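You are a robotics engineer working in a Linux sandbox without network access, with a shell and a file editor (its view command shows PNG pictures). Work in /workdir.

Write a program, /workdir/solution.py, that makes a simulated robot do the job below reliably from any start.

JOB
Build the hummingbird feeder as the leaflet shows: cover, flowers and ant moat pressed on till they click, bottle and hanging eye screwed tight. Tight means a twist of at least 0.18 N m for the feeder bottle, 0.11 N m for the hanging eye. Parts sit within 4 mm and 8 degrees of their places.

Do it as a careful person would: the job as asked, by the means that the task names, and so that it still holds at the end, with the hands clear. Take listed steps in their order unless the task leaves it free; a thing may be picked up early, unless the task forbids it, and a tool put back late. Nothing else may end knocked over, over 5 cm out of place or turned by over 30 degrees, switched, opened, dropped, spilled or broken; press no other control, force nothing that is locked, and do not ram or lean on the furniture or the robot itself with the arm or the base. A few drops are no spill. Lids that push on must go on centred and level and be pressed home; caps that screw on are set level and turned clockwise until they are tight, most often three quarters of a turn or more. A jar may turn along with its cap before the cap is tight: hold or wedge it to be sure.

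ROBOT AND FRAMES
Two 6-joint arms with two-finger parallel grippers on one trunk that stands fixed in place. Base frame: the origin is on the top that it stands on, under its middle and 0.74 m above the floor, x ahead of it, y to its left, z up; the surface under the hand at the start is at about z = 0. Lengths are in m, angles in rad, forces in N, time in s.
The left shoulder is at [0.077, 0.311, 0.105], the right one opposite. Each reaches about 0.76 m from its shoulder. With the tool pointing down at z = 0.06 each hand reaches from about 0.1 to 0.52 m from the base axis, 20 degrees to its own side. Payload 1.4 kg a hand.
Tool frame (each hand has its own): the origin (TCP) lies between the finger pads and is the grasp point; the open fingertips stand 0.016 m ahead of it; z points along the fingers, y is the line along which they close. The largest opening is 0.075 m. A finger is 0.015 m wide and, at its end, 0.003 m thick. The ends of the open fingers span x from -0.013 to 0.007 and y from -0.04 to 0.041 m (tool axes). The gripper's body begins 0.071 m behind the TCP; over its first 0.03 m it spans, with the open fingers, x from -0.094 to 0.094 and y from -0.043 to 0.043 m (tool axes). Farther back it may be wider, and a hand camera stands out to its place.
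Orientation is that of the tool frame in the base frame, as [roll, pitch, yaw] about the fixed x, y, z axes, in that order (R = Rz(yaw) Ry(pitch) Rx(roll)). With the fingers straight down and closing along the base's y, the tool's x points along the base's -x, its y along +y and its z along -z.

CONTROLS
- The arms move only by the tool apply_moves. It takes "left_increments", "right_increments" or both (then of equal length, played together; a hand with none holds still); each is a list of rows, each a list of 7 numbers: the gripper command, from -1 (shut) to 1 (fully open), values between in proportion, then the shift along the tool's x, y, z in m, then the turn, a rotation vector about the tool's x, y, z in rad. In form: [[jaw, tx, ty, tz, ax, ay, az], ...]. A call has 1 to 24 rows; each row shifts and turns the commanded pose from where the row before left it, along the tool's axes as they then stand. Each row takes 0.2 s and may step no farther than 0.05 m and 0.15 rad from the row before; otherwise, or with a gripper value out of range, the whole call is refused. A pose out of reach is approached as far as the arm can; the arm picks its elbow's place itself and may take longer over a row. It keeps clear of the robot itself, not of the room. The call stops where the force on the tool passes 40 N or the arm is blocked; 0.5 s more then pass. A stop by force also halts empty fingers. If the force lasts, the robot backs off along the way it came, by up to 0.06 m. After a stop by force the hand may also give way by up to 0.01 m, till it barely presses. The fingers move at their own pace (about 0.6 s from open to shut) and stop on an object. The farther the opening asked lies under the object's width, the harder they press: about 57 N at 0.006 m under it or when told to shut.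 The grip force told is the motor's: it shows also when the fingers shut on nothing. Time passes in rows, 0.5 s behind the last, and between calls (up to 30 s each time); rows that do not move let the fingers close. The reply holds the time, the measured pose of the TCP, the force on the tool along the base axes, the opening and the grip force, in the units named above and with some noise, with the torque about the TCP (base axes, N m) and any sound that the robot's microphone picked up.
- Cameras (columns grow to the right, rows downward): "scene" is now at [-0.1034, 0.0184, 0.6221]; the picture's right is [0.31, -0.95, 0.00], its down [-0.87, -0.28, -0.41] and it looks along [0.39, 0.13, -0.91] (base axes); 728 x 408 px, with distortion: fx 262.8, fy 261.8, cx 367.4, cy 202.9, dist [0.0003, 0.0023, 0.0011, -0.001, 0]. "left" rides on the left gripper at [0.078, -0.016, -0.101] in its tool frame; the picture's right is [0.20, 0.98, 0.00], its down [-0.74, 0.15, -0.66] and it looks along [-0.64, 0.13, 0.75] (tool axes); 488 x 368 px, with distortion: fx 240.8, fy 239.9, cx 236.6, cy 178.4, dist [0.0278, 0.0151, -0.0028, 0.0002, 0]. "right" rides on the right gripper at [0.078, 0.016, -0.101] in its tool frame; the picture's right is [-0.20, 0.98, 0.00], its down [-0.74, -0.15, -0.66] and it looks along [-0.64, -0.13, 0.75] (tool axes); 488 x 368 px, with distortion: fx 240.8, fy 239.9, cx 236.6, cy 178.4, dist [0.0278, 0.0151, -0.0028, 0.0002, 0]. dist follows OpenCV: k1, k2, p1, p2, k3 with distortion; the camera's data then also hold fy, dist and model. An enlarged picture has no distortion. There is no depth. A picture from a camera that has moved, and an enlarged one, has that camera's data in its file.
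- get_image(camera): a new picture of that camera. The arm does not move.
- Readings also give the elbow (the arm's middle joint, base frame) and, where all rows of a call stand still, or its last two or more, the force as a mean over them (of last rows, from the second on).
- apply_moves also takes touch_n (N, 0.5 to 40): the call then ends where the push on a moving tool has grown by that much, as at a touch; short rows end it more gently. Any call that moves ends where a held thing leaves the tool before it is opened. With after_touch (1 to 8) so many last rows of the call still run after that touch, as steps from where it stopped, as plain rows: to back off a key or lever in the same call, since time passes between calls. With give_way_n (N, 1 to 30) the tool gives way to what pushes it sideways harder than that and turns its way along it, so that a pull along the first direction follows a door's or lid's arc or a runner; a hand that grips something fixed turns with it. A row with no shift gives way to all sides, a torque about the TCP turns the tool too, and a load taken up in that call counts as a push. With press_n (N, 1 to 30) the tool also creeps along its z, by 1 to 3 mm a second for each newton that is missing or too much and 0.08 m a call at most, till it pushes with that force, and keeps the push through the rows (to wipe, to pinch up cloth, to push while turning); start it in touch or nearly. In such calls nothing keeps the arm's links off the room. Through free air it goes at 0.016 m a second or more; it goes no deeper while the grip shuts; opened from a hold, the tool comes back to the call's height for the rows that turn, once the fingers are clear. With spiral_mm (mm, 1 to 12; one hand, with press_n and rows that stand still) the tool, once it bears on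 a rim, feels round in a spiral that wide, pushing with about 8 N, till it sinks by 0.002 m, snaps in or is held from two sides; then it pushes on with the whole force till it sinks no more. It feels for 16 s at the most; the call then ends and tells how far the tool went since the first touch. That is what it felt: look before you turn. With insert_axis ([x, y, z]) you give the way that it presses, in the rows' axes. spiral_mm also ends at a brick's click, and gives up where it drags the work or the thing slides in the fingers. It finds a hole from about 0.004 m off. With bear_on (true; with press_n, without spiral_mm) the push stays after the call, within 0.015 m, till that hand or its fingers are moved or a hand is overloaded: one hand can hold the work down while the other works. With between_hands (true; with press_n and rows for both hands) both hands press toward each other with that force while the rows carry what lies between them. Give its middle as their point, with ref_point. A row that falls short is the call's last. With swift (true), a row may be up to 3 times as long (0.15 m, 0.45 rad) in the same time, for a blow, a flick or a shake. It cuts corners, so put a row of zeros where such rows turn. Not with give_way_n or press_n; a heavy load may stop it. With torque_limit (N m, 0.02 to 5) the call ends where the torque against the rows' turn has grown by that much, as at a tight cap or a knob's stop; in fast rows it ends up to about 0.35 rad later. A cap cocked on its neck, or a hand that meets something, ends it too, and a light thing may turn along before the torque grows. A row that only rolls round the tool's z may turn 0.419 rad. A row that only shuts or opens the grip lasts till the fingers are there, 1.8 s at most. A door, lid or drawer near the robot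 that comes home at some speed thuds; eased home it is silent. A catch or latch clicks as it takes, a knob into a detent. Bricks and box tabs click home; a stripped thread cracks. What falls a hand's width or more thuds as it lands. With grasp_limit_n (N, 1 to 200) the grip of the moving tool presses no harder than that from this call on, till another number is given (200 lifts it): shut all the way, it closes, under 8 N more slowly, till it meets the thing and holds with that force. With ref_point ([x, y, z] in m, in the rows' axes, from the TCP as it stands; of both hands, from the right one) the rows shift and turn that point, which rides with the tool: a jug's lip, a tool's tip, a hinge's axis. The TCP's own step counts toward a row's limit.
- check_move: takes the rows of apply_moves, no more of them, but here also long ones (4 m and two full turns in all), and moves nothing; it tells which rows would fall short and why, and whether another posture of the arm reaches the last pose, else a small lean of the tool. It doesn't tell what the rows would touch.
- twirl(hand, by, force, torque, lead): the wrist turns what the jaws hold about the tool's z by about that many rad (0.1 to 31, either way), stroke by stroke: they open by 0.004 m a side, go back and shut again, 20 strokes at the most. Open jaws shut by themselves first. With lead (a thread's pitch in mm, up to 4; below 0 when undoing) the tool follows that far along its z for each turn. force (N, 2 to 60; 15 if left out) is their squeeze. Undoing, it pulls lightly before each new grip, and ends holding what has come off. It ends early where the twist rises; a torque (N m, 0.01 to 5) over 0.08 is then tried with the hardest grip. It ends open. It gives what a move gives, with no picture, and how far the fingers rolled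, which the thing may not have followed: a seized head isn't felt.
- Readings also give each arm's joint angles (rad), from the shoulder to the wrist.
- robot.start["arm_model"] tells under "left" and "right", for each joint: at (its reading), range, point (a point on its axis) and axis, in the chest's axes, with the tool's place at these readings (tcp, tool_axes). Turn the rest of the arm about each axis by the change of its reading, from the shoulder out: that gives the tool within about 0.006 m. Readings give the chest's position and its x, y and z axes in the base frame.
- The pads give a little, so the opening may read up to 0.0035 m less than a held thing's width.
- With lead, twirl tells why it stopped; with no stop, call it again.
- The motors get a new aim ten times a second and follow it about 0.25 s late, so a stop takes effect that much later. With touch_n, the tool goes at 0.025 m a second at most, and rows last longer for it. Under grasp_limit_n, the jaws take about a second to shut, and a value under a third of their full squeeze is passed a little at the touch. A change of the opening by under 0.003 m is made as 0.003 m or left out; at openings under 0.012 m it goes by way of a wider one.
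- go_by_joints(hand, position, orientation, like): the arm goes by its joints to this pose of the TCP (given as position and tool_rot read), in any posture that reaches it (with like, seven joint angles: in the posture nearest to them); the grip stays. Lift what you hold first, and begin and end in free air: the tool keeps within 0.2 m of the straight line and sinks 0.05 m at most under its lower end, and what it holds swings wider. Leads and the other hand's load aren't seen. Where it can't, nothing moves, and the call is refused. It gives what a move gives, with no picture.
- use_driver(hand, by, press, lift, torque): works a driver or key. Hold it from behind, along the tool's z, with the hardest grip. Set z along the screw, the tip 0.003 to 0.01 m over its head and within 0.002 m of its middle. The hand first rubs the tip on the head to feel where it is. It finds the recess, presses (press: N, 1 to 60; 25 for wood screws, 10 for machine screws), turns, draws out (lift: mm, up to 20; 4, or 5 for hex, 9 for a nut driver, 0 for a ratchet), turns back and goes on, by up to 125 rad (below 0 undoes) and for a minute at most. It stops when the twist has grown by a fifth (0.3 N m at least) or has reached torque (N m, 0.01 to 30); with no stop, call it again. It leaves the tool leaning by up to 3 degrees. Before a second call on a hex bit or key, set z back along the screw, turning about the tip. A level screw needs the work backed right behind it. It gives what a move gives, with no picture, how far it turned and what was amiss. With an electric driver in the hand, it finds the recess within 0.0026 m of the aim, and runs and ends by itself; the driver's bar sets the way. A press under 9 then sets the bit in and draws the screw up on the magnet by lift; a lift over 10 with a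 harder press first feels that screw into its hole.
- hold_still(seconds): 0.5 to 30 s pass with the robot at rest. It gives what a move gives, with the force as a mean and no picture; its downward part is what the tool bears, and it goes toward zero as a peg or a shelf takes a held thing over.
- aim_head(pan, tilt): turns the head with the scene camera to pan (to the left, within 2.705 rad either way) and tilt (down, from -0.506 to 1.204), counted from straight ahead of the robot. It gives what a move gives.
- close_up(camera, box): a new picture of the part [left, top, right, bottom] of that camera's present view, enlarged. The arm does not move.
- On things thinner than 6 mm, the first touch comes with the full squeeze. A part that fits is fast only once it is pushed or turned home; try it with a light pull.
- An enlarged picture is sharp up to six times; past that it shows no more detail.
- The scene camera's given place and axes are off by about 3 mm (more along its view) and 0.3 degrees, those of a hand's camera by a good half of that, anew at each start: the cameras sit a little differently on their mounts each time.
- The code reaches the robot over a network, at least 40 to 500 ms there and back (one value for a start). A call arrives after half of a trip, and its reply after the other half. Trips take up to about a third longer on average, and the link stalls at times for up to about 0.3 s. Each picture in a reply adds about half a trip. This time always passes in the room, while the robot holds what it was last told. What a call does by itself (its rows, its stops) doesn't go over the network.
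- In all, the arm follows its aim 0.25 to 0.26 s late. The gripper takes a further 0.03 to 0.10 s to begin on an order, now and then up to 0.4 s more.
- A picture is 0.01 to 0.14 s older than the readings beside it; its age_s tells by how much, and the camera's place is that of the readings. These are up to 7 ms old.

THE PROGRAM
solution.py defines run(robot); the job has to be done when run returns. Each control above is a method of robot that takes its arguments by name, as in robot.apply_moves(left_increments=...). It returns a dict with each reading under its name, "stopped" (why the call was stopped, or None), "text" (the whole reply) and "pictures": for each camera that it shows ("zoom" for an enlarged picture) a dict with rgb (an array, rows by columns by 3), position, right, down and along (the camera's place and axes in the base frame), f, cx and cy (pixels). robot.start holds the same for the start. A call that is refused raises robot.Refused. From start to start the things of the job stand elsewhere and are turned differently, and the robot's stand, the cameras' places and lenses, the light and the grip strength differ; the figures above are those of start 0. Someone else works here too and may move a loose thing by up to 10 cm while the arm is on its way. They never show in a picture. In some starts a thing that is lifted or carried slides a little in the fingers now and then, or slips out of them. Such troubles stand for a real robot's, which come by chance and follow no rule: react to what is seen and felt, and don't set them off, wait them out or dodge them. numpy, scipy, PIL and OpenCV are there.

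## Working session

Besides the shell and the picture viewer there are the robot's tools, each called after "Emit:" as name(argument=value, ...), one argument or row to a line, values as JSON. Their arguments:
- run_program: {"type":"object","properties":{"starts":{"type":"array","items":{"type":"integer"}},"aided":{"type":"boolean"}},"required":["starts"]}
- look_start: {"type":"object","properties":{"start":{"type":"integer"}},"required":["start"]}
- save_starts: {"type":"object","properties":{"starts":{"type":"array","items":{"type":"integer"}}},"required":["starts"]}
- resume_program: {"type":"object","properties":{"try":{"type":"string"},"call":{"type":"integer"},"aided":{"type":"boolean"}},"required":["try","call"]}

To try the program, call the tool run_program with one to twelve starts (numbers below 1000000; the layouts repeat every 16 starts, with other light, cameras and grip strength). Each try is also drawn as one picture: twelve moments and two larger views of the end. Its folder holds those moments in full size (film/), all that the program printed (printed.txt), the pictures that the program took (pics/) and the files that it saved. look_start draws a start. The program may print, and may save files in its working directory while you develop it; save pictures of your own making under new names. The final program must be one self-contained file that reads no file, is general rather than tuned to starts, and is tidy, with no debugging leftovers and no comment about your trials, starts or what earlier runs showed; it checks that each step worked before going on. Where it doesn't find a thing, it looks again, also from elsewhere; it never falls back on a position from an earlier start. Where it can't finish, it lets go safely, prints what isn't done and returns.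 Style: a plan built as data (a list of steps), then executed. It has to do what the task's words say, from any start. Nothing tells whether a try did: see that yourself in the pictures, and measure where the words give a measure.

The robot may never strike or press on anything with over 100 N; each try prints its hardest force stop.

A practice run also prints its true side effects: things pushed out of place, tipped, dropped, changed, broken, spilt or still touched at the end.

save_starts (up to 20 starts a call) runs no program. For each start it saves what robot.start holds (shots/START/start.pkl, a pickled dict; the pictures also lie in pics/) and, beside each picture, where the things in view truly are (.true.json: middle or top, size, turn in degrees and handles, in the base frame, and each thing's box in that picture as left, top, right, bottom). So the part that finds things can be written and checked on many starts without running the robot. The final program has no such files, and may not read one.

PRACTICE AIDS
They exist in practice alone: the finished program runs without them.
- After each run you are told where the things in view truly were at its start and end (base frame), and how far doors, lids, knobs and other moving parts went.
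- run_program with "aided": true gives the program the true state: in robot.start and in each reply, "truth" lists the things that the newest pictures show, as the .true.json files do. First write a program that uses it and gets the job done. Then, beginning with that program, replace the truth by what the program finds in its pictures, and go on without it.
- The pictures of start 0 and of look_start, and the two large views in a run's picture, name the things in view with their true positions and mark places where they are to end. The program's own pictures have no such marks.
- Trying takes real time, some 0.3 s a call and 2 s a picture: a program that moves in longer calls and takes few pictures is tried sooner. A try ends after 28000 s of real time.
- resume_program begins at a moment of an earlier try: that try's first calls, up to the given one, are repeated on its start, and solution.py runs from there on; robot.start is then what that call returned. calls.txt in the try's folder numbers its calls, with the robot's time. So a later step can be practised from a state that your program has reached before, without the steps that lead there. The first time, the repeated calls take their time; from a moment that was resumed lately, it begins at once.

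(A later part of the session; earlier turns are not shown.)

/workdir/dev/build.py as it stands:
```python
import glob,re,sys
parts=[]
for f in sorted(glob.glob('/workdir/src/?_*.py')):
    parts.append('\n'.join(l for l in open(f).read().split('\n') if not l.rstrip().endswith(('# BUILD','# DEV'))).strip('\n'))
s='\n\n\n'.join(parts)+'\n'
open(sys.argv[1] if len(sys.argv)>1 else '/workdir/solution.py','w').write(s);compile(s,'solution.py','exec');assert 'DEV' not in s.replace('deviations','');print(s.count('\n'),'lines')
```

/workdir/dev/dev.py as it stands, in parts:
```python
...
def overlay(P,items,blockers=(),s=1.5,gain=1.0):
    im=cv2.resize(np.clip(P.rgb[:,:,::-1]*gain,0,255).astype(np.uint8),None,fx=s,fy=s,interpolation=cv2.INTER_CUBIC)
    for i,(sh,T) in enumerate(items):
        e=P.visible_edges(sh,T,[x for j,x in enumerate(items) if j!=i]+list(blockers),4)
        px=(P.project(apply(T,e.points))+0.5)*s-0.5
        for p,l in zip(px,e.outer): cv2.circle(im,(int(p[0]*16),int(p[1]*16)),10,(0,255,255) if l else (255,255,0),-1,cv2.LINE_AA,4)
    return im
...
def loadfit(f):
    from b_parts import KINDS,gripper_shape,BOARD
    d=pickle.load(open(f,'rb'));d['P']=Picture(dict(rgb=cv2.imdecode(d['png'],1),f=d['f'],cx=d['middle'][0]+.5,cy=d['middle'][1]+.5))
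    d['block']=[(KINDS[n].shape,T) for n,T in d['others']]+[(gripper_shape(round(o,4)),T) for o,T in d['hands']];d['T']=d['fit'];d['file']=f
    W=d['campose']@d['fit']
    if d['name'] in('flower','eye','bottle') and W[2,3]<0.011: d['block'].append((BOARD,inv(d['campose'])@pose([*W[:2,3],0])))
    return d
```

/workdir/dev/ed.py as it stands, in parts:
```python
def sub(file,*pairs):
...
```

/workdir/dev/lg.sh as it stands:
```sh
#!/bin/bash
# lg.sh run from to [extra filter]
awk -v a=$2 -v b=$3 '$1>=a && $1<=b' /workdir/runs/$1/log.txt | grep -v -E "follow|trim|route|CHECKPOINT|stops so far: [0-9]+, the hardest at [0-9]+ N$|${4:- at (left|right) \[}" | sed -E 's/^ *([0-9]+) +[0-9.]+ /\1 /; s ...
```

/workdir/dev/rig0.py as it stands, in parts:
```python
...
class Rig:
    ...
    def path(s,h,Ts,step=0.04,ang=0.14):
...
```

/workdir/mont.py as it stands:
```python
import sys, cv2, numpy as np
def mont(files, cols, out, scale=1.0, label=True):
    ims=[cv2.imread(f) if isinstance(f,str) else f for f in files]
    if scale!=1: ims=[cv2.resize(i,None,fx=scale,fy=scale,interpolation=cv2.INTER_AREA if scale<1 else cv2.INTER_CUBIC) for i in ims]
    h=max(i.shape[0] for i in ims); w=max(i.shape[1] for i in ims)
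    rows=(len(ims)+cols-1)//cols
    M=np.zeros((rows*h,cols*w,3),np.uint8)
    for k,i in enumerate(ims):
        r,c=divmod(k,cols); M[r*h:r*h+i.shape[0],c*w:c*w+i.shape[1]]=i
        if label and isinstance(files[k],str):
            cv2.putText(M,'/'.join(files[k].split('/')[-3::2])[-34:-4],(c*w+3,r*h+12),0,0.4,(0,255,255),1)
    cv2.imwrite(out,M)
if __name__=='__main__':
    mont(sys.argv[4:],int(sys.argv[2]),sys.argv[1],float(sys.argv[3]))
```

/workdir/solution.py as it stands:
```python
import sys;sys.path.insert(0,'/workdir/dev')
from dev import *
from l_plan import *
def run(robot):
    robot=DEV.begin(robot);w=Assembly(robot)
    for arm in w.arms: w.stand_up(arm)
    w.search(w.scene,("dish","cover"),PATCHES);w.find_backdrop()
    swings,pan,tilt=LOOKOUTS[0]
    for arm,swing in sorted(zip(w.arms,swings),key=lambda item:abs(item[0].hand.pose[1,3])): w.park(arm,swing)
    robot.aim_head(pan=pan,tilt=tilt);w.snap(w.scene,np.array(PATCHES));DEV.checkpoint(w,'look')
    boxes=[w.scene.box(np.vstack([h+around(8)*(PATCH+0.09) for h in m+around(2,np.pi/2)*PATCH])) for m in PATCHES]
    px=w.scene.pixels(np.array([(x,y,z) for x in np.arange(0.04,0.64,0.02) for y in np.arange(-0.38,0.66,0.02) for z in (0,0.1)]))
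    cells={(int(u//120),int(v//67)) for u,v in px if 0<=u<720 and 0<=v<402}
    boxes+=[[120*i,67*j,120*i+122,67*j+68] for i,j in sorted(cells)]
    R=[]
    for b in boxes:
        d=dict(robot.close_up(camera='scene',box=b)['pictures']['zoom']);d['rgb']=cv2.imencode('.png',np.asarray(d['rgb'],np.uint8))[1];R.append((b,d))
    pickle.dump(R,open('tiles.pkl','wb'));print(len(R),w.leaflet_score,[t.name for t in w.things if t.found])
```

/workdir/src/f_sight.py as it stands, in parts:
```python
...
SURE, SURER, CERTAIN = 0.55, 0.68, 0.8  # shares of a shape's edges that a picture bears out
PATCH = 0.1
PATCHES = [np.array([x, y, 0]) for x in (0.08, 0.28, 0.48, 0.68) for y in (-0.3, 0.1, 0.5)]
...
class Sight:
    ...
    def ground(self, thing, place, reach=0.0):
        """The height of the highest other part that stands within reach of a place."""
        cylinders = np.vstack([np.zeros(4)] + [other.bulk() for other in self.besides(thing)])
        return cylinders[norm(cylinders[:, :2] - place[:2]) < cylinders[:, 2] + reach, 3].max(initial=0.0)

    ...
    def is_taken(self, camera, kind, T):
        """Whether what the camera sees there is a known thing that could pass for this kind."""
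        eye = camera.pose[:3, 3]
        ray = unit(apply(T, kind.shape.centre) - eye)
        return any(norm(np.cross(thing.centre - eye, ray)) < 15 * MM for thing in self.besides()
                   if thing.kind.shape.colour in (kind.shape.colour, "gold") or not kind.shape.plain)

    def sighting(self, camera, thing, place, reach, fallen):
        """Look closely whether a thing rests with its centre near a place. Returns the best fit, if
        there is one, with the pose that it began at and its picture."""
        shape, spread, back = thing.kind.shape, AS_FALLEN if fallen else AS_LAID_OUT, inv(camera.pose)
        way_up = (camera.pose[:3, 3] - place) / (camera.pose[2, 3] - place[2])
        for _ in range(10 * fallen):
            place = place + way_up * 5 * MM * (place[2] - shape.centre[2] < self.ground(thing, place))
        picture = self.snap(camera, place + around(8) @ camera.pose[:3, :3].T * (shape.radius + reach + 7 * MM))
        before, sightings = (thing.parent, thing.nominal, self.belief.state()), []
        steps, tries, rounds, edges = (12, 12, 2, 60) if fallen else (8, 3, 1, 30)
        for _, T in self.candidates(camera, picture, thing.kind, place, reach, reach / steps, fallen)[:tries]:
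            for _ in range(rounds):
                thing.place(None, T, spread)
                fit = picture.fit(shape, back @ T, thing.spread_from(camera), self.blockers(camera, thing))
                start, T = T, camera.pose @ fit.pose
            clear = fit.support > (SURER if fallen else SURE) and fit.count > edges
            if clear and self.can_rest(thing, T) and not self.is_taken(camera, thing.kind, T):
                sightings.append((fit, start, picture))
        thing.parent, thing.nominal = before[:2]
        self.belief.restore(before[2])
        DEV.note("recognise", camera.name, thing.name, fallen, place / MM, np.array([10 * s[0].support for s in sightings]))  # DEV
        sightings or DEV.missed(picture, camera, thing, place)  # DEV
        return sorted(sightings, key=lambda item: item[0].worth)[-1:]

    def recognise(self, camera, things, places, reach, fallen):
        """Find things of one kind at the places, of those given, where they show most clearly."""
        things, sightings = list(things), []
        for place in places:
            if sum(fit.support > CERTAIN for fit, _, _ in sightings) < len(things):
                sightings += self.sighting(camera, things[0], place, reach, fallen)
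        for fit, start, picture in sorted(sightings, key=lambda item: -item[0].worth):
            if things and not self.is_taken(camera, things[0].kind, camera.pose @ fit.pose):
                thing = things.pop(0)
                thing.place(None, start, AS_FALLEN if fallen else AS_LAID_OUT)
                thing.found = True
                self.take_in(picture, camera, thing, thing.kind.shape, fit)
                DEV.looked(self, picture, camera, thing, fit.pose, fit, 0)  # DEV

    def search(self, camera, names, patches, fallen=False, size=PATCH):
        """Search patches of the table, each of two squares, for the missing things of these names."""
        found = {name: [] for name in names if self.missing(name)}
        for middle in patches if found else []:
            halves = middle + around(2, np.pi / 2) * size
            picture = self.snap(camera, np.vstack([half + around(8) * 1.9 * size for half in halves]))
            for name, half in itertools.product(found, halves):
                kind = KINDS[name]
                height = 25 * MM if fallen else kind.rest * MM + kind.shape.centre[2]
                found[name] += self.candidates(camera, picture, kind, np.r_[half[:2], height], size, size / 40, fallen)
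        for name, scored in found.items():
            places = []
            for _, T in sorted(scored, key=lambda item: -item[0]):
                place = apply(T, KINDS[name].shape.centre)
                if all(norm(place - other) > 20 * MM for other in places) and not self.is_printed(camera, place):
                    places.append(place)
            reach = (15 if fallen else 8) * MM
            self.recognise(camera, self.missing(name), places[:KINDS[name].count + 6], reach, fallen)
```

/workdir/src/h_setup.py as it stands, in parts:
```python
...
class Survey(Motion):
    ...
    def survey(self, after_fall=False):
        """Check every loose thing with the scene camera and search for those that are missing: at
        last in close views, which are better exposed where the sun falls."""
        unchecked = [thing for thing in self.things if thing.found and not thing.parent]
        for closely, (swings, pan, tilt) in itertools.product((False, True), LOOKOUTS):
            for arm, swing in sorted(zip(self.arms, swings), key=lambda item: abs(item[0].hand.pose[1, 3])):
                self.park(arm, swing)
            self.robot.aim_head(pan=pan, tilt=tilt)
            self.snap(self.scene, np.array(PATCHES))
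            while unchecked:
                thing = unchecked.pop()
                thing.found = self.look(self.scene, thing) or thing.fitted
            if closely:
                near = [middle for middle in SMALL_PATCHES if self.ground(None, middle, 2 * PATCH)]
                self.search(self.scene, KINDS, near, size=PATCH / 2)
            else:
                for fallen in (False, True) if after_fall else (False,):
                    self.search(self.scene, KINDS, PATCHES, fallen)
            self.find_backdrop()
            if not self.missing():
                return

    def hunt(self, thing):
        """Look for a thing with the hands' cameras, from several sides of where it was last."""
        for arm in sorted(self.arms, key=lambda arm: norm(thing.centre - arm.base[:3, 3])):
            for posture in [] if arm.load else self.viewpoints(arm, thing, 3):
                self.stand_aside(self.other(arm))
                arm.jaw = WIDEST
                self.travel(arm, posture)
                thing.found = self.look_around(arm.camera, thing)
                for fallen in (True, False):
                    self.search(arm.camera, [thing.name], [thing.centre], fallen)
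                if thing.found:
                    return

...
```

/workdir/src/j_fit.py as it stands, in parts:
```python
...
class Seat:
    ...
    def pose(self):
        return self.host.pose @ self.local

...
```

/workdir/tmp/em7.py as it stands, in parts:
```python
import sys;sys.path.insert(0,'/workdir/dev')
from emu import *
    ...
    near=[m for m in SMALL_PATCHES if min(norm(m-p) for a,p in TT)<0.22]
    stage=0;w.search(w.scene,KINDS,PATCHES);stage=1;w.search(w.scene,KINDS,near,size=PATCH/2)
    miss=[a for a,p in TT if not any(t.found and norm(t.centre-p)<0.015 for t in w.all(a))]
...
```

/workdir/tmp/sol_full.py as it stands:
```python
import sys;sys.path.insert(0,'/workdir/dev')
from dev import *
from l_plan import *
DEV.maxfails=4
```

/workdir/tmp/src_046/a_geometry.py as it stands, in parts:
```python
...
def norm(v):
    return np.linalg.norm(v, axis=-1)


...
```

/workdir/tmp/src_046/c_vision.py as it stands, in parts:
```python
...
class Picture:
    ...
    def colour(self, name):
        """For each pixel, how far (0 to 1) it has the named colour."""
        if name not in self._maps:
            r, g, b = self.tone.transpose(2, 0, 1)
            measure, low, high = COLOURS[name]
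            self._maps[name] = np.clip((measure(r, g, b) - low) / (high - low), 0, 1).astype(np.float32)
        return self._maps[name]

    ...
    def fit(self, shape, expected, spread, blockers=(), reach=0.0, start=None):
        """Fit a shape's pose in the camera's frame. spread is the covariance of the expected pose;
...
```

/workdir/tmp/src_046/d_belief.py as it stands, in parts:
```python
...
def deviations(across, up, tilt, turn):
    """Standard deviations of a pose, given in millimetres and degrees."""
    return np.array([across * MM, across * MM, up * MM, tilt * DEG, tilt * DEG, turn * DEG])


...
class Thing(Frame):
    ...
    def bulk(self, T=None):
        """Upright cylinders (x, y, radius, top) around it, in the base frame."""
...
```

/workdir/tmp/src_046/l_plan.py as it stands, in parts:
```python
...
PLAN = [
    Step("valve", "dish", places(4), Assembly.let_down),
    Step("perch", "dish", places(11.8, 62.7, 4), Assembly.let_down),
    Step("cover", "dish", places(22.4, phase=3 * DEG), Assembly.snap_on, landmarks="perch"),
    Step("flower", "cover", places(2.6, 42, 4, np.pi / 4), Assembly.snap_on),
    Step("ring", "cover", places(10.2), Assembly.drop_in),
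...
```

View /workdir/tmp/a.png

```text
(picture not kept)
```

```bash
cd /workdir; grep -n "SMALL_PATCHES\|def read_as\|onward" src/*.py | cut -c1-100; for r in runs/04[23]_start* runs/03[3-9]_start*; do [ -f $r/cp_cal.pkl ] && awk '/calibrated|missing/{exit} /look scene/ && $8<0.76 {printf "%s:%s ", $6, $8}' $r/log.txt; done | head -c 300; for r in runs/04[23]_start* runs/03[3-9]_start*; do [ -f $r/cp_cal.pkl ] && awk -v r=${r:5} '/calibrated|missing/{exit} /look scene/ && $7<0.76 {printf "%s/%s %s:%s; ", r, $1, $5, $7}' $r/log.txt; done
```

```text
src/e_arm.py:182:    def read_as(self, hands):
src/f_sight.py:11:SMALL_PATCHES = [middle + np.sign(way) * [0.05, 0.1, 0] for middle in PATCHES for 
src/g_motion.py:112:                onward = np.outer(self.random.normal(0, 0.6, 2), goal - start)
src/g_motion.py:113:                corners[1:3] += (mostly_up + onward) * self.random.choice([0.0, 
src/h_setup.py:54:                near = [middle for middle in SMALL_PATCHES if self.ground(None, mi
042_start88/52 flower:0.75; 042_start88/52 flower:0.75; 042_start94/53 flower:0.75; 042_start94/53 flower:0.72; 042_start94/53 flower:0.73; 043_start100/52 flower:0.75; 043_start102/53 flower:0.74; 043_start105/55 flower:0.72; 043_start105/124 flower:0.69; 043_start106/53 flower:0.74; 043_start106/53 flower:0.74; 043_start99/52 flower:0.75; 043_start99/52 flower:0.73; 033_start34/43 flower:0.73; 033_start34/44 flower:0.72; 033_start34/45 flower:0.75; 033_start35/43 flower:0.75; 033_start35/44 flower:0.74; 033_start43/43 flower:0.74; 033_start43/44 flower:0.74; 035_start78/52 flower:0.75; 035_start78/52 flower:0.75; 035_start78/52 flower:0.72; 
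```

```bash
cd /workdir; cat > tmp/e1.py <<'E'
import sys;sys.path.insert(0,'/workdir/dev')
from ed import sub
sub('src/f_sight.py',
'''            clear = fit.support > (SURER if fallen else SURE) and fit.count > edges
''','''            unlikely = fallen or any(self.ground(thing, cylinder) for cylinder in thing.bulk(T))
            clear = fit.support > (SURER if unlikely else SURE) and fit.count > edges
''',
'def recognise(self, camera, things, places, reach, fallen):','def recognise(self, camera, things, places, reach, fallen, sure=SURE):',
'''            if things and not self.is_taken(camera, things[0].kind, camera.pose @ fit.pose):
''','''            if things and fit.support > sure and not self.is_taken(camera, things[0].kind, camera.pose @ fit.pose):
''',
'fallen=False, size=PATCH):','fallen=False, size=PATCH, sure=SURE):',
'places[:KINDS[name].count + 6], reach, fallen)','places[:KINDS[name].count + 6], reach, fallen, sure)')
sub('src/h_setup.py','self.search(self.scene, KINDS, PATCHES, fallen)','self.search(self.scene, KINDS, PATCHES, fallen, sure=SURER)',
'[thing.centre], fallen)','[thing.centre], fallen, sure=SURER)')
E
python3 tmp/e1.py; sed -i 's/KINDS,PATCHES)/KINDS,PATCHES,sure=SURER)/g' tmp/em7.py; python3 tmp/em7.py tmp/a1.png 105 212 201 226 218 > tmp/o1.txt & python3 tmp/em7.py tmp/a2.png 236 224 229 230 223; wait; cat tmp/o1.txt
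```

```text
236 missed [] [(True, 'flower', (0.73), 87, 0), (True, 'flower', (0.71), 84, 0), (True, 'flower', (0.68), 78, 1)]
224 missed [] [(True, 'flower', (0.74), 82, 0), (False, 'perch', (0.59), 99, 3)]
229 missed [] [(False, 'perch', (0.61), 109, 3), (False, 'eye', (0.58), 95, 3)]
230 missed [] []
223 missed [] []
105 missed [] [(True, 'flower', (0.73), 93, 0), (True, 'flower', (0.7), 93, 1), (True, 'flower', (0.63), 89, 1), (False, 'perch', (0.68), 114, 2), (False, 'eye', (0.59), 82, 3)]
212 missed ['flower'] [(False, 'eye', (0.61), 60, 3)]
201 missed [] [(True, 'flower', (0.74), 84, 0), (True, 'flower', (0.71), 88, 0)]
226 missed [] []
218 missed [] []
```

```bash
cd /workdir; cp tmp/sol_full.py solution.py && printf '\nDEV.maxfails=12\n' >> solution.py; python3 dev/build.py tmp/built.py; awk 'length>120' tmp/built.py; python3 tmp/un.py; cp -r src tmp/src_047; df -h /workdir | tail -1; sync
```

```text
2407 lines
unused def run
unused const _
free? run failure; free? route rated; free? play refusal; free? trim solution; free? hover goal; free? look_into worth; unused local let_down step
unused local drop_in step
unused local snap_on step
free? rated self; free? rated ends; free? rated arm; free? rated cylinders; free? goal arm; free? goal self; free? goal swing; free? goal height; free? goal thing; free? goal seat; free? worth picture; free? worth self; free? worth camera; free? worth thing; free? worth seat; free? worth roughly; free? solution weighted; free? solution wanted; /dev/vda        252G  8.8G   73G  11% /
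```

Emit:
run_program(
  starts=[105,212,201,226,236,224,111,100],
)

```text
start 105: the program ran to its end; ended at 1520 s after 1198 calls; force stops 0; side effects: none; picture: runs/047_start105/film.png
truly, at the start (base frame, m): float valve middle [0.234, -0.001, 0.009], turned -82.0 degrees; perch middle [0.308, -0.017, 0.005], turned -170.0 degrees; perch middle [0.431, -0.052, 0.005], turned 146.0 degrees; perch middle [0.438, -0.166, 0.005], turned 163.0 degrees; perch middle [0.433, -0.276, 0.005], turned 154.0 degrees; sealing ring middle [0.4, 0.386, 0.023], turned -56.0 degrees; feeder cover middle [0.231, -0.156, 0.014], turned -82.0 degrees; flower port middle [0.258, 0.462, 0.016], turned -56.0 degrees; flower port middle [0.289, 0.417, 0.016], turned -56.0 degrees; flower port middle [0.32, 0.371, 0.016], turned -56.0 degrees; flower port middle [0.35, 0.325, 0.016], turned -56.0 degrees; feeder bottle middle [0.336, 0.481, 0.059], turned -56.0 degrees; ant moat middle [0.249, -0.281, 0.017], turned -70.0 degrees; hanging eye middle [0.367, 0.435, 0.026], turned -56.0 degrees; parts board middle [0.337, 0.425, 0.011], turned -56.0 degrees; feeder dish middle [0.288, 0.15, 0.02], turned -90.0 degrees
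truly, at the end (base frame, m): perch middle [0.367, 0.15, 0.023], turned 0.0 degrees; perch middle [0.288, 0.229, 0.023], turned 90.0 degrees; perch middle [0.209, 0.15, 0.023], turned 180.0 degrees; perch middle [0.287, 0.071, 0.023], turned -90.0 degrees; sealing ring middle [0.288, 0.15, 0.04], turned -55.0 degrees; feeder cover middle [0.288, 0.15, 0.042], turned -89.0 degrees; flower port middle [0.258, 0.179, 0.04], turned 106.0 degrees; flower port middle [0.318, 0.121, 0.04], turned -14.0 degrees; flower port middle [0.259, 0.12, 0.04], turned 16.0 degrees; flower port middle [0.317, 0.18, 0.04], turned 15.0 degrees; feeder bottle middle [0.288, 0.15, 0.097], turned 60.0 degrees; ant moat middle [0.288, 0.15, 0.157], turned 50.0 degrees; hanging eye middle [0.288, 0.15, 0.186], turned -30.0 degrees
The feeder is built.

start 212: the program ran to its end; ended at 2599 s after 2422 calls; force stops 0; side effects: none; picture: runs/047_start212/film.png
truly, at the start (base frame, m): float valve middle [0.287, 0.006, 0.009], turned -102.0 degrees; perch middle [0.379, -0.011, 0.005], turned 172.0 degrees; perch middle [0.358, -0.088, 0.005], turned 154.0 degrees; perch middle [0.482, -0.181, 0.005], turned 170.0 degrees; perch middle [0.331, -0.297, 0.005], turned 172.0 degrees; sealing ring middle [0.412, 0.378, 0.023], turned -85.0 degrees; feeder cover middle [0.181, -0.151, 0.014], turned -80.0 degrees; flower port middle [0.324, 0.512, 0.016], turned -85.0 degrees; flower port middle [0.329, 0.458, 0.016], turned -85.0 degrees; flower port middle [0.334, 0.403, 0.016], turned -85.0 degrees; flower port middle [0.339, 0.348, 0.016], turned -85.0 degrees; feeder bottle middle [0.401, 0.492, 0.059], turned -85.0 degrees; ant moat middle [0.235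, -0.291, 0.017], turned -114.0 degrees; hanging eye middle [0.406, 0.437, 0.026], turned -85.0 degrees; parts board middle [0.375, 0.442, 0.011], turned -85.0 degrees; feeder dish middle [0.288, 0.15, 0.02], turned -90.0 degrees
truly, at the end (base frame, m): perch middle [0.209, 0.15, 0.023], turned -180.0 degrees; perch middle [0.288, 0.229, 0.023], turned 90.0 degrees; perch middle [0.367, 0.151, 0.023], turned 0.0 degrees; perch middle [0.288, 0.072, 0.023], turned -90.0 degrees; sealing ring middle [0.289, 0.15, 0.04], turned -71.0 degrees; feeder cover middle [0.288, 0.15, 0.042], turned -88.0 degrees; flower port middle [0.317, 0.181, 0.04], turned -163.0 degrees; flower port middle [0.319, 0.122, 0.04], turned -133.0 degrees; flower port middle [0.259, 0.12, 0.04], turned -44.0 degrees; flower port middle [0.258, 0.179, 0.04], turned -73.0 degrees; feeder bottle middle [0.288, 0.15, 0.097], turned 85.0 degrees; ant moat middle [0.288, 0.15, 0.157], turned -113.0 degrees; hanging eye middle [0.288, 0.15, 0.186], turned 154.0 degrees
FAILURE the perch does not sit in its place
FAILURE the perch does not sit in its place
FAILURE the perch does not sit in its place
FAILURE the perch does not lie as it did
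FAILURE the perch did not enter its seat
FAILURE the flower is not where it was
The feeder is built.

start 201: the program ran to its end; ended at 1635 s after 1209 calls; force stops 0; side effects: none; picture: runs/047_start201/film.png
truly, at the start (base frame, m): float valve middle [0.234, -0.001, 0.009], turned -82.0 degrees; perch middle [0.308, -0.017, 0.005], turned -170.0 degrees; perch middle [0.431, -0.052, 0.005], turned 146.0 degrees; perch middle [0.438, -0.166, 0.005], turned 163.0 degrees; perch middle [0.433, -0.276, 0.005], turned 154.0 degrees; sealing ring middle [0.4, 0.386, 0.023], turned -56.0 degrees; feeder cover middle [0.231, -0.156, 0.014], turned -82.0 degrees; flower port middle [0.258, 0.462, 0.016], turned -56.0 degrees; flower port middle [0.289, 0.417, 0.016], turned -56.0 degrees; flower port middle [0.32, 0.371, 0.016], turned -56.0 degrees; flower port middle [0.35, 0.325, 0.016], turned -56.0 degrees; feeder bottle middle [0.336, 0.481, 0.059], turned -56.0 degrees; ant moat middle [0.249, -0.281, 0.017], turned -70.0 degrees; hanging eye middle [0.367, 0.435, 0.026], turned -56.0 degrees; parts board middle [0.337, 0.425, 0.011], turned -56.0 degrees; feeder dish middle [0.288, 0.15, 0.02], turned -90.0 degrees
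truly, at the end (base frame, m): float valve middle [0.288, 0.15, 0.019], turned -63.0 degrees; perch middle [0.367, 0.15, 0.023], turned 0.0 degrees; perch middle [0.288, 0.229, 0.023], turned 90.0 degrees; perch middle [0.209, 0.151, 0.023], turned 180.0 degrees; perch middle [0.287, 0.071, 0.023], turned -90.0 degrees; sealing ring middle [0.288, 0.151, 0.04], turned -48.0 degrees; feeder cover middle [0.288, 0.15, 0.042], turned -88.0 degrees; flower port middle [0.317, 0.181, 0.04], turned -163.0 degrees; flower port middle [0.257, 0.179, 0.04], turned -13.0 degrees; flower port middle [0.319, 0.122, 0.04], turned -73.0 degrees; flower port middle [0.259, 0.119, 0.04], turned -163.0 degrees; feeder bottle middle [0.288, 0.15, 0.097], turned 67.0 degrees; ant moat middle [0.288, 0.15, 0.157], turned 33.0 degrees; hanging eye middle [0.288, 0.15, 0.186], turned -32.0 degrees
FAILURE the perch is not where it was
The feeder is built.

start 226: the program ran to its end; ended at 1715 s after 1133 calls; force stops 0; side effects: none; picture: runs/047_start226/film.png
truly, at the start (base frame, m): float valve middle [0.133, 0.013, 0.009], turned -113.0 degrees; perch middle [0.298, 0.009, 0.005], turned 179.0 degrees; perch middle [0.36, -0.103, 0.005], turned -165.0 degrees; perch middle [0.306, -0.181, 0.005], turned -167.0 degrees; perch middle [0.496, -0.162, 0.005], turned -180.0 degrees; sealing ring middle [0.271, 0.393, 0.023], turned -77.0 degrees; feeder cover middle [0.169, -0.135, 0.014], turned -86.0 degrees; flower port middle [0.166, 0.514, 0.016], turned -77.0 degrees; flower port middle [0.178, 0.46, 0.016], turned -77.0 degrees; flower port middle [0.203, 0.353, 0.016], turned -77.0 degrees; feeder bottle middle [0.245, 0.504, 0.059],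 turned -77.0 degrees; ant moat middle [0.237, -0.29, 0.017], turned -74.0 degrees; feeder dish middle [0.288, 0.15, 0.02], turned -90.0 degrees; parts board middle [0.226, 0.451, 0.011], turned -77.0 degrees; leaflet middle [0.569, 0.097, 0.133], turned -84.0 degrees
truly, at the end (base frame, m): perch middle [0.367, 0.149, 0.023], turned 0.0 degrees; perch middle [0.21, 0.15, 0.023], turned 180.0 degrees; perch middle [0.289, 0.071, 0.023], turned -90.0 degrees; perch middle [0.289, 0.229, 0.023], turned 90.0 degrees; feeder cover middle [0.288, 0.15, 0.042], turned -89.0 degrees; flower port middle [0.318, 0.18, 0.04], turned -164.0 degrees; flower port middle [0.259, 0.119, 0.04], turned 16.0 degrees; flower port middle [0.258, 0.179, 0.04], turned -74.0 degrees; flower port middle [0.319, 0.12, 0.04], turned -74.0 degrees; feeder bottle middle [0.288, 0.15, 0.097], turned 59.0 degrees; ant moat middle [0.288, 0.15, 0.157], turned 42.0 degrees; hanging eye middle [0.288, 0.15, 0.186], turned 148.0 degrees; parts board middle [0.227, 0.451, 0.011], turned -77.0 degrees
FAILURE the perch is not where it was
The feeder is built.

start 236: the program ran to its end; ended at 1542 s after 1111 calls; force stops 0; side effects: none; picture: runs/047_start236/film.png
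truly, at the start (base frame, m): float valve middle [0.118, 0.009, 0.009], turned -56.0 degrees; perch middle [0.336, 0.007, 0.005], turned -137.0 degrees; perch middle [0.364, -0.073, 0.005], turned -162.0 degrees; perch middle [0.412, -0.162, 0.005], turned -158.0 degrees; perch middle [0.323, -0.28, 0.005], turned -168.0 degrees; sealing ring middle [0.399, 0.315, 0.023], turned -92.0 degrees; feeder cover middle [0.222, -0.136, 0.014], turned -76.0 degrees; flower port middle [0.33, 0.46, 0.016], turned -92.0 degrees; flower port middle [0.327, 0.405, 0.016], turned -92.0 degrees; flower port middle [0.325, 0.35, 0.016], turned -92.0 degrees; flower port middle [0.323, 0.295, 0.016], turned -92.0 degrees; feeder bottle middle [0.403, 0.43, 0.059], turned -92.0 degrees; ant moat middle [0.237, -0.289, 0.017], turned -89.0 degrees; hanging eye middle [0.401, 0.375, 0.026], turned -92.0 degrees; parts board middle [0.372, 0.383, 0.011], turned -92.0 degrees; feeder dish middle [0.288, 0.15, 0.02], turned -90.0 degrees
truly, at the end (base frame, m): perch middle [0.367, 0.149, 0.023], turned 0.0 degrees; perch middle [0.209, 0.15, 0.023], turned 180.0 degrees; perch middle [0.289, 0.229, 0.023], turned 90.0 degrees; perch middle [0.287, 0.071, 0.023], turned -90.0 degrees; sealing ring middle [0.287, 0.151, 0.04], turned -59.0 degrees; feeder cover middle [0.288, 0.15, 0.042], turned 2.0 degrees; flower port middle [0.316, 0.181, 0.04], turned -163.0 degrees; flower port middle [0.259, 0.119, 0.04], turned 17.0 degrees; flower port middle [0.257, 0.178, 0.04], turned -72.0 degrees; flower port middle [0.319, 0.121, 0.04], turned 167.0 degrees; feeder bottle middle [0.288, 0.15, 0.097], turned 109.0 degrees; ant moat middle [0.288, 0.15, 0.157], turned -100.0 degrees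; hanging eye middle [0.288, 0.15, 0.186], turned 148.0 degrees
The feeder is built.

start 224: the program ran to its end; ended at 1869 s after 1085 calls; force stops 0; side effects: none; picture: runs/047_start224/film.png
truly, at the start (base frame, m): float valve middle [0.293, 0.004, 0.009], turned -90.0 degrees; perch middle [0.4, -0.011, 0.005], turned 173.0 degrees; perch middle [0.342, -0.076, 0.005], turned 175.0 degrees; perch middle [0.416, -0.151, 0.005], turned -162.0 degrees; perch middle [0.321, -0.217, 0.005], turned 159.0 degrees; sealing ring middle [0.371, 0.363, 0.023], turned -96.0 degrees; feeder cover middle [0.187, -0.142, 0.014], turned -113.0 degrees; flower port middle [0.312, 0.512, 0.016], turned -96.0 degrees; flower port middle [0.306, 0.457, 0.016], turned -96.0 degrees; flower port middle [0.3, 0.403, 0.016], turned -96.0 degrees; flower port middle [0.294, 0.348, 0.016], turned -96.0 degrees; feeder bottle middle [0.384, 0.477, 0.059], turned -96.0 degrees; ant moat middle [0.287, -0.311, 0.017], turned -99.0 degrees; hanging eye middle [0.378, 0.422, 0.026], turned -96.0 degrees; parts board middle [0.349, 0.433, 0.011], turned -96.0 degrees; feeder dish middle [0.288, 0.15, 0.02], turned -90.0 degrees
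truly, at the end (base frame, m): perch middle [0.367, 0.15, 0.023], turned 0.0 degrees; perch middle [0.209, 0.151, 0.023], turned 180.0 degrees; perch middle [0.288, 0.071, 0.023], turned -90.0 degrees; perch middle [0.288, 0.229, 0.023], turned 90.0 degrees; feeder cover middle [0.288, 0.15, 0.042], turned -89.0 degrees; flower port middle [0.258, 0.179, 0.04], turned 106.0 degrees; flower port middle [0.259, 0.12, 0.04], turned 15.0 degrees; flower port middle [0.318, 0.18, 0.04], turned 16.0 degrees; flower port middle [0.318, 0.121, 0.04], turned -74.0 degrees; feeder bottle middle [0.288, 0.15, 0.097], turned 61.0 degrees; ant moat middle [0.288, 0.15, 0.157], turned 20.0 degrees; hanging eye middle [0.288, 0.15, 0.186], turned 147.0 degrees
FAILURE the right arm was stopped on its way
The feeder is built.

start 111: the program ran to its end; ended at 1428 s after 1205 calls; force stops 0; side effects: none; picture: runs/047_start111/film.png
truly, at the start (base frame, m): float valve middle [0.194, 0.198, 0.009], turned -113.0 degrees; perch middle [0.334, 0.039, 0.005], turned 142.0 degrees; perch middle [0.243, 0.095, 0.005], turned 130.0 degrees; perch middle [0.187, -0.105, 0.005], turned 144.0 degrees; perch middle [0.233, -0.192, 0.005], turned 107.0 degrees; sealing ring middle [0.528, 0.358, 0.023], turned -130.0 degrees; feeder cover middle [0.161, 0.023, 0.014], turned -135.0 degrees; flower port middle [0.561, 0.516, 0.016], turned -130.0 degrees; flower port middle [0.526, 0.473, 0.016], turned -130.0 degrees; flower port middle [0.491, 0.431, 0.016], turned -130.0 degrees; flower port middle [0.455, 0.389, 0.016], turned -130.0 degrees; feeder bottle middle [0.601, 0.446, 0.059], turned -130.0 degrees; ant moat middle [0.083, -0.084, 0.017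], turned -96.0 degrees; hanging eye middle [0.566, 0.404, 0.026], turned -130.0 degrees; feeder dish middle [0.38, 0.185, 0.02], turned -135.0 degrees; parts board middle [0.548, 0.429, 0.011], turned -130.0 degrees
truly, at the end (base frame, m): perch middle [0.325, 0.242, 0.023], turned 135.0 degrees; perch middle [0.437, 0.241, 0.023], turned 45.0 degrees; perch middle [0.436, 0.13, 0.023], turned -45.0 degrees; perch middle [0.325, 0.13, 0.023], turned -135.0 degrees; sealing ring middle [0.381, 0.186, 0.04], turned 180.0 degrees; feeder cover middle [0.381, 0.186, 0.042], turned -44.0 degrees; flower port middle [0.382, 0.144, 0.04], turned 121.0 degrees; flower port middle [0.423, 0.187, 0.04], turned -89.0 degrees; flower port middle [0.339, 0.184, 0.04], turned 152.0 degrees; flower port middle [0.38, 0.228, 0.04], turned 122.0 degrees; feeder bottle middle [0.381, 0.186, 0.097], turned 60.0 degrees; ant moat middle [0.381, 0.186, 0.157], turned -100.0 degrees; hanging eye middle [0.381, 0.186, 0.186], turned 161.0 degrees
The feeder is built.

start 100: the program ran to its end; ended at 1864 s after 1074 calls; force stops 0; side effects: none; picture: runs/047_start100/film.png
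truly, at the start (base frame, m): float valve middle [0.287, 0.006, 0.009], turned -102.0 degrees; perch middle [0.379, -0.011, 0.005], turned 172.0 degrees; perch middle [0.358, -0.088, 0.005], turned 154.0 degrees; perch middle [0.482, -0.181, 0.005], turned 170.0 degrees; perch middle [0.331, -0.297, 0.005], turned 172.0 degrees; sealing ring middle [0.412, 0.378, 0.023], turned -85.0 degrees; feeder cover middle [0.181, -0.151, 0.014], turned -80.0 degrees; flower port middle [0.324, 0.512, 0.016], turned -85.0 degrees; flower port middle [0.329, 0.458, 0.016], turned -85.0 degrees; flower port middle [0.334, 0.403, 0.016], turned -85.0 degrees; flower port middle [0.339, 0.348, 0.016], turned -85.0 degrees; feeder bottle middle [0.401, 0.492, 0.059], turned -85.0 degrees; ant moat middle [0.235, -0.291, 0.017], turned -114.0 degrees; hanging eye middle [0.406, 0.437, 0.026], turned -85.0 degrees; parts board middle [0.375, 0.442, 0.011], turned -85.0 degrees; feeder dish middle [0.288, 0.15, 0.02], turned -90.0 degrees
truly, at the end (base frame, m): perch middle [0.367, 0.15, 0.023], turned 0.0 degrees; perch middle [0.289, 0.229, 0.023], turned 90.0 degrees; perch middle [0.289, 0.071, 0.023], turned -90.0 degrees; perch middle [0.21, 0.15, 0.023], turned 180.0 degrees; feeder cover middle [0.288, 0.15, 0.042], turned -89.0 degrees; flower port middle [0.258, 0.179, 0.04], turned 106.0 degrees; flower port middle [0.259, 0.12, 0.04], turned 16.0 degrees; flower port middle [0.319, 0.12, 0.04], turned -74.0 degrees; flower port middle [0.318, 0.18, 0.04], turned 16.0 degrees; feeder bottle middle [0.288, 0.15, 0.097], turned 91.0 degrees; ant moat middle [0.288, 0.15, 0.157], turned -117.0 degrees; hanging eye middle [0.288, 0.15, 0.186], turned 154.0 degrees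; leaflet middle [0.529, 0.077, 0.133], turned -86.0 degrees
The feeder is built.
```

```bash
cd /workdir; for n in 212 201 226 224; do echo == $n; grep -E "FAILURE|!! .*(stopped|leant|reach)|missing" runs/047_start$n/log.txt | cut -c1-170; done; grep -l "leant" runs/047*/log.txt; W=140 bash dev/lg.sh 047_start212 1 2500 | grep -E "off perch|CARRY perch|FAILURE|gripped perch"
```

```text
== 212
 255  153.6 missing ['flower']
 483  490.4 FAILURE the perch does not sit in its place
 763  670.9 FAILURE the perch does not sit in its place
 869  794.0 FAILURE the perch does not sit in its place
 899  832.8 FAILURE the perch does not lie as it did
1142 1099.0 FAILURE the perch did not enter its seat
1511 1546.3 FAILURE the flower is not where it was
== 201
 103   88.4 missing []
 186  253.3 FAILURE the perch is not where it was
== 226
  52   38.7 missing []
 202  343.9 FAILURE the perch is not where it was
== 224
  49   38.8 missing []
 262  483.9 !! apply_moves stopped in row 6 (right hand): the held thing left the tool; the commanded pose is now the measured one stopped in row 6 (right hand): the held
 262  483.9 FAILURE the right arm was stopped on its way
330 CARRY perch 1.26 left 0.10 False
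339 gripped perch 5.90 6.80
365 off perch [-0.2 -0.7 2.1] [-1.2 4.3 0.1] 0
365 CARRY perch 1.39 right 0.10 False
373 gripped perch 5.90 6.80
431 off perch [-0.4 -0.0 1.8] [-1.0 3.8 -0.2] 0
431 CARRY perch 1.80 left -0.10 False
439 gripped perch 5.90 6.80
483 off perch [-0.9 2.8 5.6] [4.3 2.0 0.8] 0
483 FAILURE the perch does not sit in its place
727 gripped perch 5.60 6.80
763 off perch [-1.0 2.9 5.3] [3.4 2.8 0.7] 0
763 FAILURE the perch does not sit in its place
780 gripped perch 5.60 6.80
869 off perch [-1.3 2.6 5.2] [5.7 -0.0 1.5] 0
869 FAILURE the perch does not sit in its place
899 FAILURE the perch does not lie as it did
974 gripped perch 5.60 6.80
1142 FAILURE the perch did not enter its seat
1229 off perch [-0.4 0.2 1.6] [0.1 4.3 0.4] 0
1229 CARRY perch 4.29 right 0.00 True
1263 gripped perch 5.20 5.40
1274 CARRY perch 1.33 left 0.10 False
1290 gripped perch 5.90 6.80
1324 off perch [-0.2 -0.5 0.5] [-0.3 4.8 0.1] 0
1511 FAILURE the flower is not where it was
```

```bash
cd /workdir; W=120 bash dev/lg.sh 047_start212 439 483 | grep -v "look left dish"; F=runs/047_start212/fits; ls $F | awk '$1>"0440" && $1<"0488"' | grep jpg | tr '\n' ' '
```

```text
439 gripped perch 5.90 6.80
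441 .look left perch sup 0.95 199 sur 1 d [0.5 0.2 0.1] [0.0 0.0 -0.2] at [12.4 -32.7 20.4] 0.64
444 .look left perch sup 0.93 197 sur 1 d [-0.0 -0.1 0.1] [0.3 0.0 0.1] at [12.4 -32.7 20.4] 0.17
445   offset [0.7 -3.1 29.1] [-0.2 -0.1 0.0]
447 .look left perch sup 0.89 197 sur 1 d [-0.0 -0.1 0.0] [0.3 -0.1 0.1] at [12.4 -32.7 20.5] 0.37
448   offset [-0.4 -1.2 18.5] [-0.3 0.4 0.1]
448   align [-0.3 0.2 -2.3] [0.2 -0.5 -0.1] [0.7 0.1 -1.1 0.2 -1.2 -0.1]
457 .look left perch sup 0.91 197 sur 1 d [-0.0 -0.0 -0.0] [0.2 -0.1 0.0] at [12.4 -32.7 20.5] 0.57
458   offset [-0.9 -1.9 16.5] [-0.6 0.2 -0.2]
458   align [-1.0 0.7 -0.3] [0.1 -0.2 0.2] [-1.5 1.1 -0.2 0.1 -0.3 0.2]
466 .look left perch sup 0.89 197 sur 0 d [-0.0 -0.0 0.0] [0.1 -0.0 0.0] at [12.4 -32.7 20.5] 0.24
467   offset [-0.6 -0.5 15.8] [-0.2 0.2 -0.2]
467   align [0.4 0.4 0.4] [0.1 -0.6 0.2] [0.5 0.7 0.2 0.1 -0.6 0.2]
469 .look left perch sup 0.90 181 sur 0 d [-0.0 -0.0 0.0] [0.2 -0.0 0.0] at [12.4 -32.7 20.5] 1.65
470   offset [-0.3 0.8 8.7] [1.5 -0.1 -0.3]
472 .look left perch sup 0.74 175 sur 111 d [-0.1 0.4 -2.0] [-0.4 -0.0 0.0] at [13.4 -33.0 18.6] 0.55
473   offset [-0.2 1.1 2.5] [-0.6 0.2 0.1]
475 .look left perch sup 0.77 192 sur 2 d [-0.1 -0.0 -0.0] [0.1 -0.6 -0.1] at [13.4 -33.1 18.6] 0.74
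476   offset [-0.2 1.0 2.3] [-0.6 0.6 -0.1]
483 .look left perch sup 0.70 197 sur 20 d [-0.1 1.2 -4.0] [5.0 0.2 -0.9] at [-2.8 61.8 17.4] 4.85
483 off perch [-0.9 2.8 5.6] [4.3 2.0 0.8] 0
483 FAILURE the perch does not sit in its place
0441_perch.jpg 0444_perch.jpg 0445_dish.jpg 0447_perch.jpg 0448_dish.jpg 0457_perch.jpg 0458_dish.jpg 0466_perch.jpg 0467_dish.jpg 0469_perch.jpg 0470_dish.jpg 0472_perch.jpg 0473_dish.jpg 0475_perch.jpg 0476_dish.jpg 0482_dish.jpg 0483_perch.jpg 0484_fail_scene.jpg 0485_fail_left.jpg 0486_fail_right.jpg 
```

```bash
cd /workdir; F=runs/047_start212/fits; python3 mont.py tmp/a.png 3 0.7 $F/0469_perch.jpg $F/0470_dish.jpg $F/0472_perch.jpg $F/0475_perch.jpg $F/0482_dish.jpg $F/0483_perch.jpg
```

```text
(no output)
```

View /workdir/tmp/a.png

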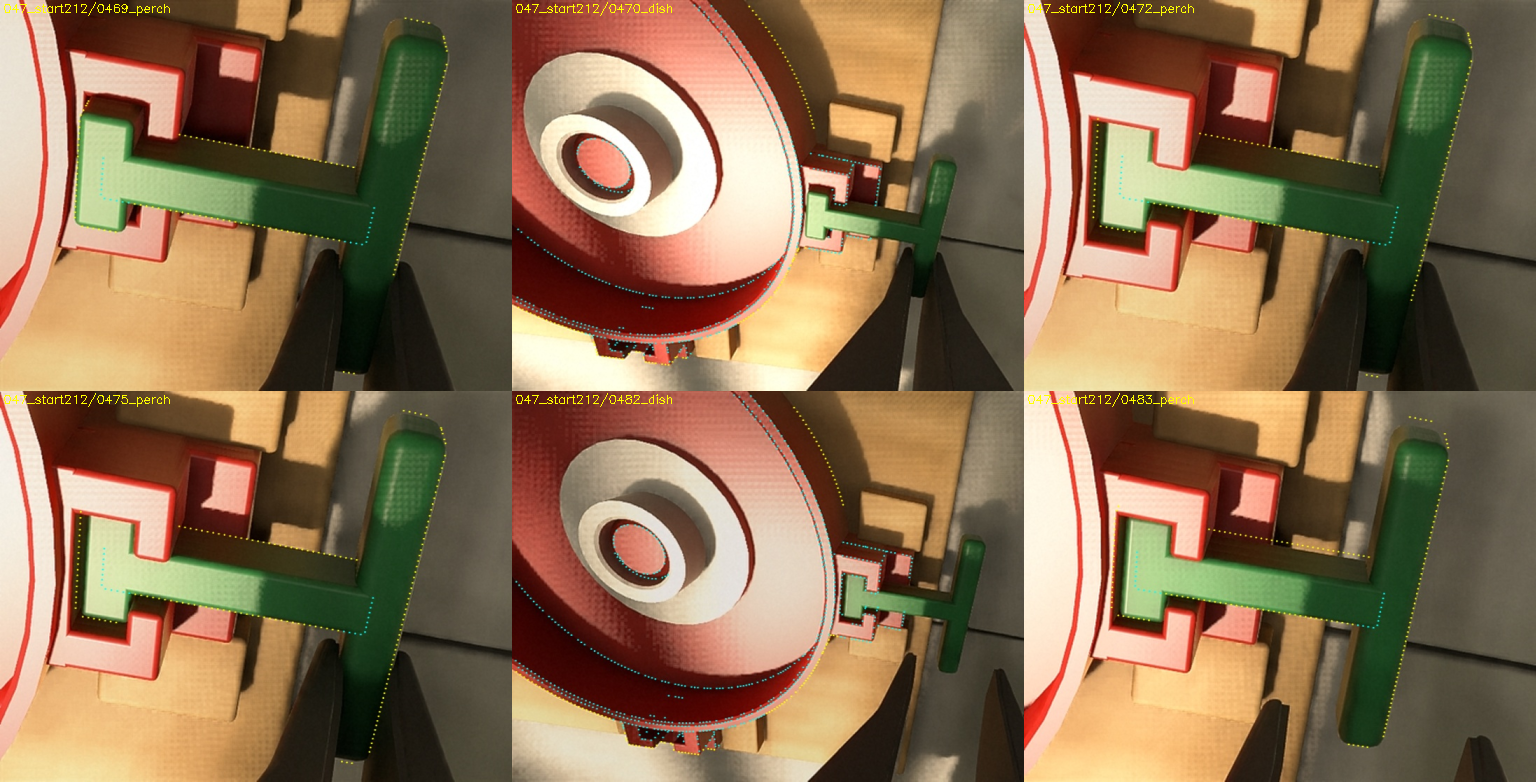

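```bash
cd /workdir; cat > tmp/p1.py <<'E'
import sys;sys.path.insert(0,'/workdir/dev')
from dev import *
from l_plan import *
from mont import mont
ims=[]
for n in (472,475,483,763,869):
    d=loadfit(f'runs/047_start212/fits/{n:04d}_perch.pkl');P=d['P'];D=[T for a,T in d['others'] if a=='dish'][0]
    S=min((D@p for p in PLAN[1].places),key=lambda S:norm(S[:3,3]-d['fit'][:3,3]));sh=KINDS['perch'].shape
    R=np.kron(np.eye(2),S[:3,:3])
    def show(tag,f):
        o=gap(np.eye(4),inv(S)@f.pose);print(n,tag,'%.2f'%f.support,f.count,(o[:3]/MM).round(1),(o[3:]/DEG).round(1))
    show('free',P.fit(sh,d['fit'],np.diag(deviations(1,1,2,2)**2),d['block']))
    for h,t in((0,0),(1.5,3.5)):
      for dev in (deviations(0.4,1,2,1),):
        f=P.fit(sh,S@pose(UP*h*MM,[0,t*DEG,0]),2*R@np.diag(dev**2)@R.T,d['block'],2*MM);show(f'seat{h}',f)
    ims.append(overlay(P,[(sh,f.pose)],d['block'],1))
    if n==483: g=P.colour('green')
ims.append(np.dstack([g*255]*3).astype(np.uint8));mont(ims,3,'tmp/a.png')
E
python3 tmp/p1.py; grep -E "flower" runs/047_start212/log.txt | grep -v "\[\]$" | awk '$1<1640' | cut -c1-140 | grep -v "look left flower sup 0.[89]" | head -50
```

```text
472 free 0.74 192 [-0.5  1.6  5.3] [-2.2  1.2 -0.4]
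472 seat0 0.74 194 [-0.1  0.4  2.5] [-0.7  0.8 -0.1]
472 seat1.5 0.71 174 [-0.   0.4  2.6] [-0.9  0.5  0.1]
475 free 0.74 193 [-0.2  1.8  5. ] [-2.2  1.4 -0.5]
475 seat0 0.76 192 [0.3 0.5 2. ] [-0.6  0.8 -0.2]
475 seat1.5 0.77 192 [0.2 0.5 2.1] [-0.6  0.9 -0.2]
483 free 0.65 197 [-1.   3.8  7.6] [6.  1.5 1. ]
483 seat0 0.84 173 [-0.1  0.   0.1] [1.  3.3 0.3]
483 seat1.5 0.88 175 [-0.2  0.1  0.3] [1.  3.5 0.3]
763 free 0.66 199 [-1.2  4.2  7.2] [4.6 2.5 0.9]
763 seat0 0.71 197 [-0.9  2.9  5.3] [3.5 2.8 0.7]
763 seat1.5 0.71 197 [-0.9  2.9  5.3] [3.5 2.8 0.7]
869 free 0.68 194 [-1.3  2.6  5.2] [ 6.  -0.2  1.6]
869 seat0 0.70 188 [-0.9  1.8  3.5] [4.6 0.4 1.3]
869 seat1.5 0.82 163 [ 0.  -0.5 -0.6] [-1.   5.2  0. ]
  43   31.9 recognise scene flower False [340.0 350.0 15.2] [7.5 7.7 7.6]
  44   31.9 recognise scene flower False [327.5 395.0 15.2] [8.6 8.6 8.6]
  46   31.9 recognise scene flower False [322.5 450.0 15.2] [8.8 8.8]
  52   31.9 .look scene flower sup 0.88 92 sur 0 d [0.0 0.0 0.0] [0.0 0.0 0.0] at [328.9 459.2 6.0] 0.06
  52   31.9 .look scene flower sup 0.86 93 sur 0 d [0.0 0.0 0.0] [0.0 0.0 0.0] at [334.3 404.3 6.0] 0.02
  52   31.9 .look scene flower sup 0.77 93 sur 0 d [0.0 0.0 0.0] [0.0 0.0 0.0] at [339.1 349.4 6.0] 0.02
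 255  153.6 missing ['flower']
 496  508.0 .look scene flower sup 0.80 82 sur 0 d [0.1 -0.0 -0.2] [-0.0 0.1 0.1] at [339.3 349.3 6.0] 0.02
 497  508.0 .look scene flower sup 0.86 94 sur 0 d [-0.2 0.0 0.5] [0.0 -0.1 -0.4] at [334.4 404.4 6.0] 0.03
 498  508.0 .look scene flower sup 0.91 87 sur 0 d [-0.3 -0.1 0.9] [-0.1 0.2 0.3] at [329.3 459.3 6.0] 0.07
 718  628.5 .look left flower sup 0.18 236 sur 0 d [-1.3 -0.3 -0.9] [0.0 -2.1 1.1] at [358.2 382.0 7.6] 0.00
 719  628.5 .look left flower sup 0.20 243 sur 0 d [-17.2 12.1 15.6] [-0.3 -1.6 8.4] at [358.2 382.0 7.6] 0.00
1395 1383.8 CARRY flower 1.72 left 0.00 False
1405 1402.9 gripped flower 26.60 28
1430 1432.1 .look left flower sup 1.00 201 sur 0 d [0.3 -0.0 -0.0] [-0.0 0.3 0.1] at [-29.6 29.6 2.3] 0.09
1430 1432.1 off flower [0.1 -0.1 -0.3] [0.0 0.0 -0.0] 2
1430 1432.1 CHECKPOINT flower3 call 1430
1430 1432.1 CARRY flower 2.55 left 0.40 False
1439 1447.4 gripped flower 26.60 28
1469 1481.9 off flower [0.4 0.1 -0.2] [-0.1 -0.0 0.1] 3
1469 1481.9 CHECKPOINT flower2 call 1469
1469 1481.9 CARRY flower 1006.34 left 0.00 False
1476 1496.5 gripped flower 26.60 28
1505 1531.9 off flower [0.1 -0.0 -0.1] [-0.0 0.1 -0.5] 4
1505 1531.9 CHECKPOINT flower1 call 1505
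1505 1531.9 CARRY flower 1.87 left 0.00 False
1508 1546.3 .look left flower sup 0.06 207 sur 0 d [-1.3 4.2 0.1] [0.2 -0.0 0.2] at [335.4 403.7 6.0] 0.04
1509 1546.3 .look left flower sup 0.13 191 sur 0 d [-6.0 -2.5 0.5] [-1.4 5.7 8.8] at [335.4 403.7 6.0] 0.04
1510 1546.3 .look left flower sup 0.20 228 sur 0 d [-7.3 17.4 -2.0] [2.1 6.0 -1.7] at [335.4 403.7 6.0] 0.04
1511 1546.3 FAILURE the flower is not where it was
```

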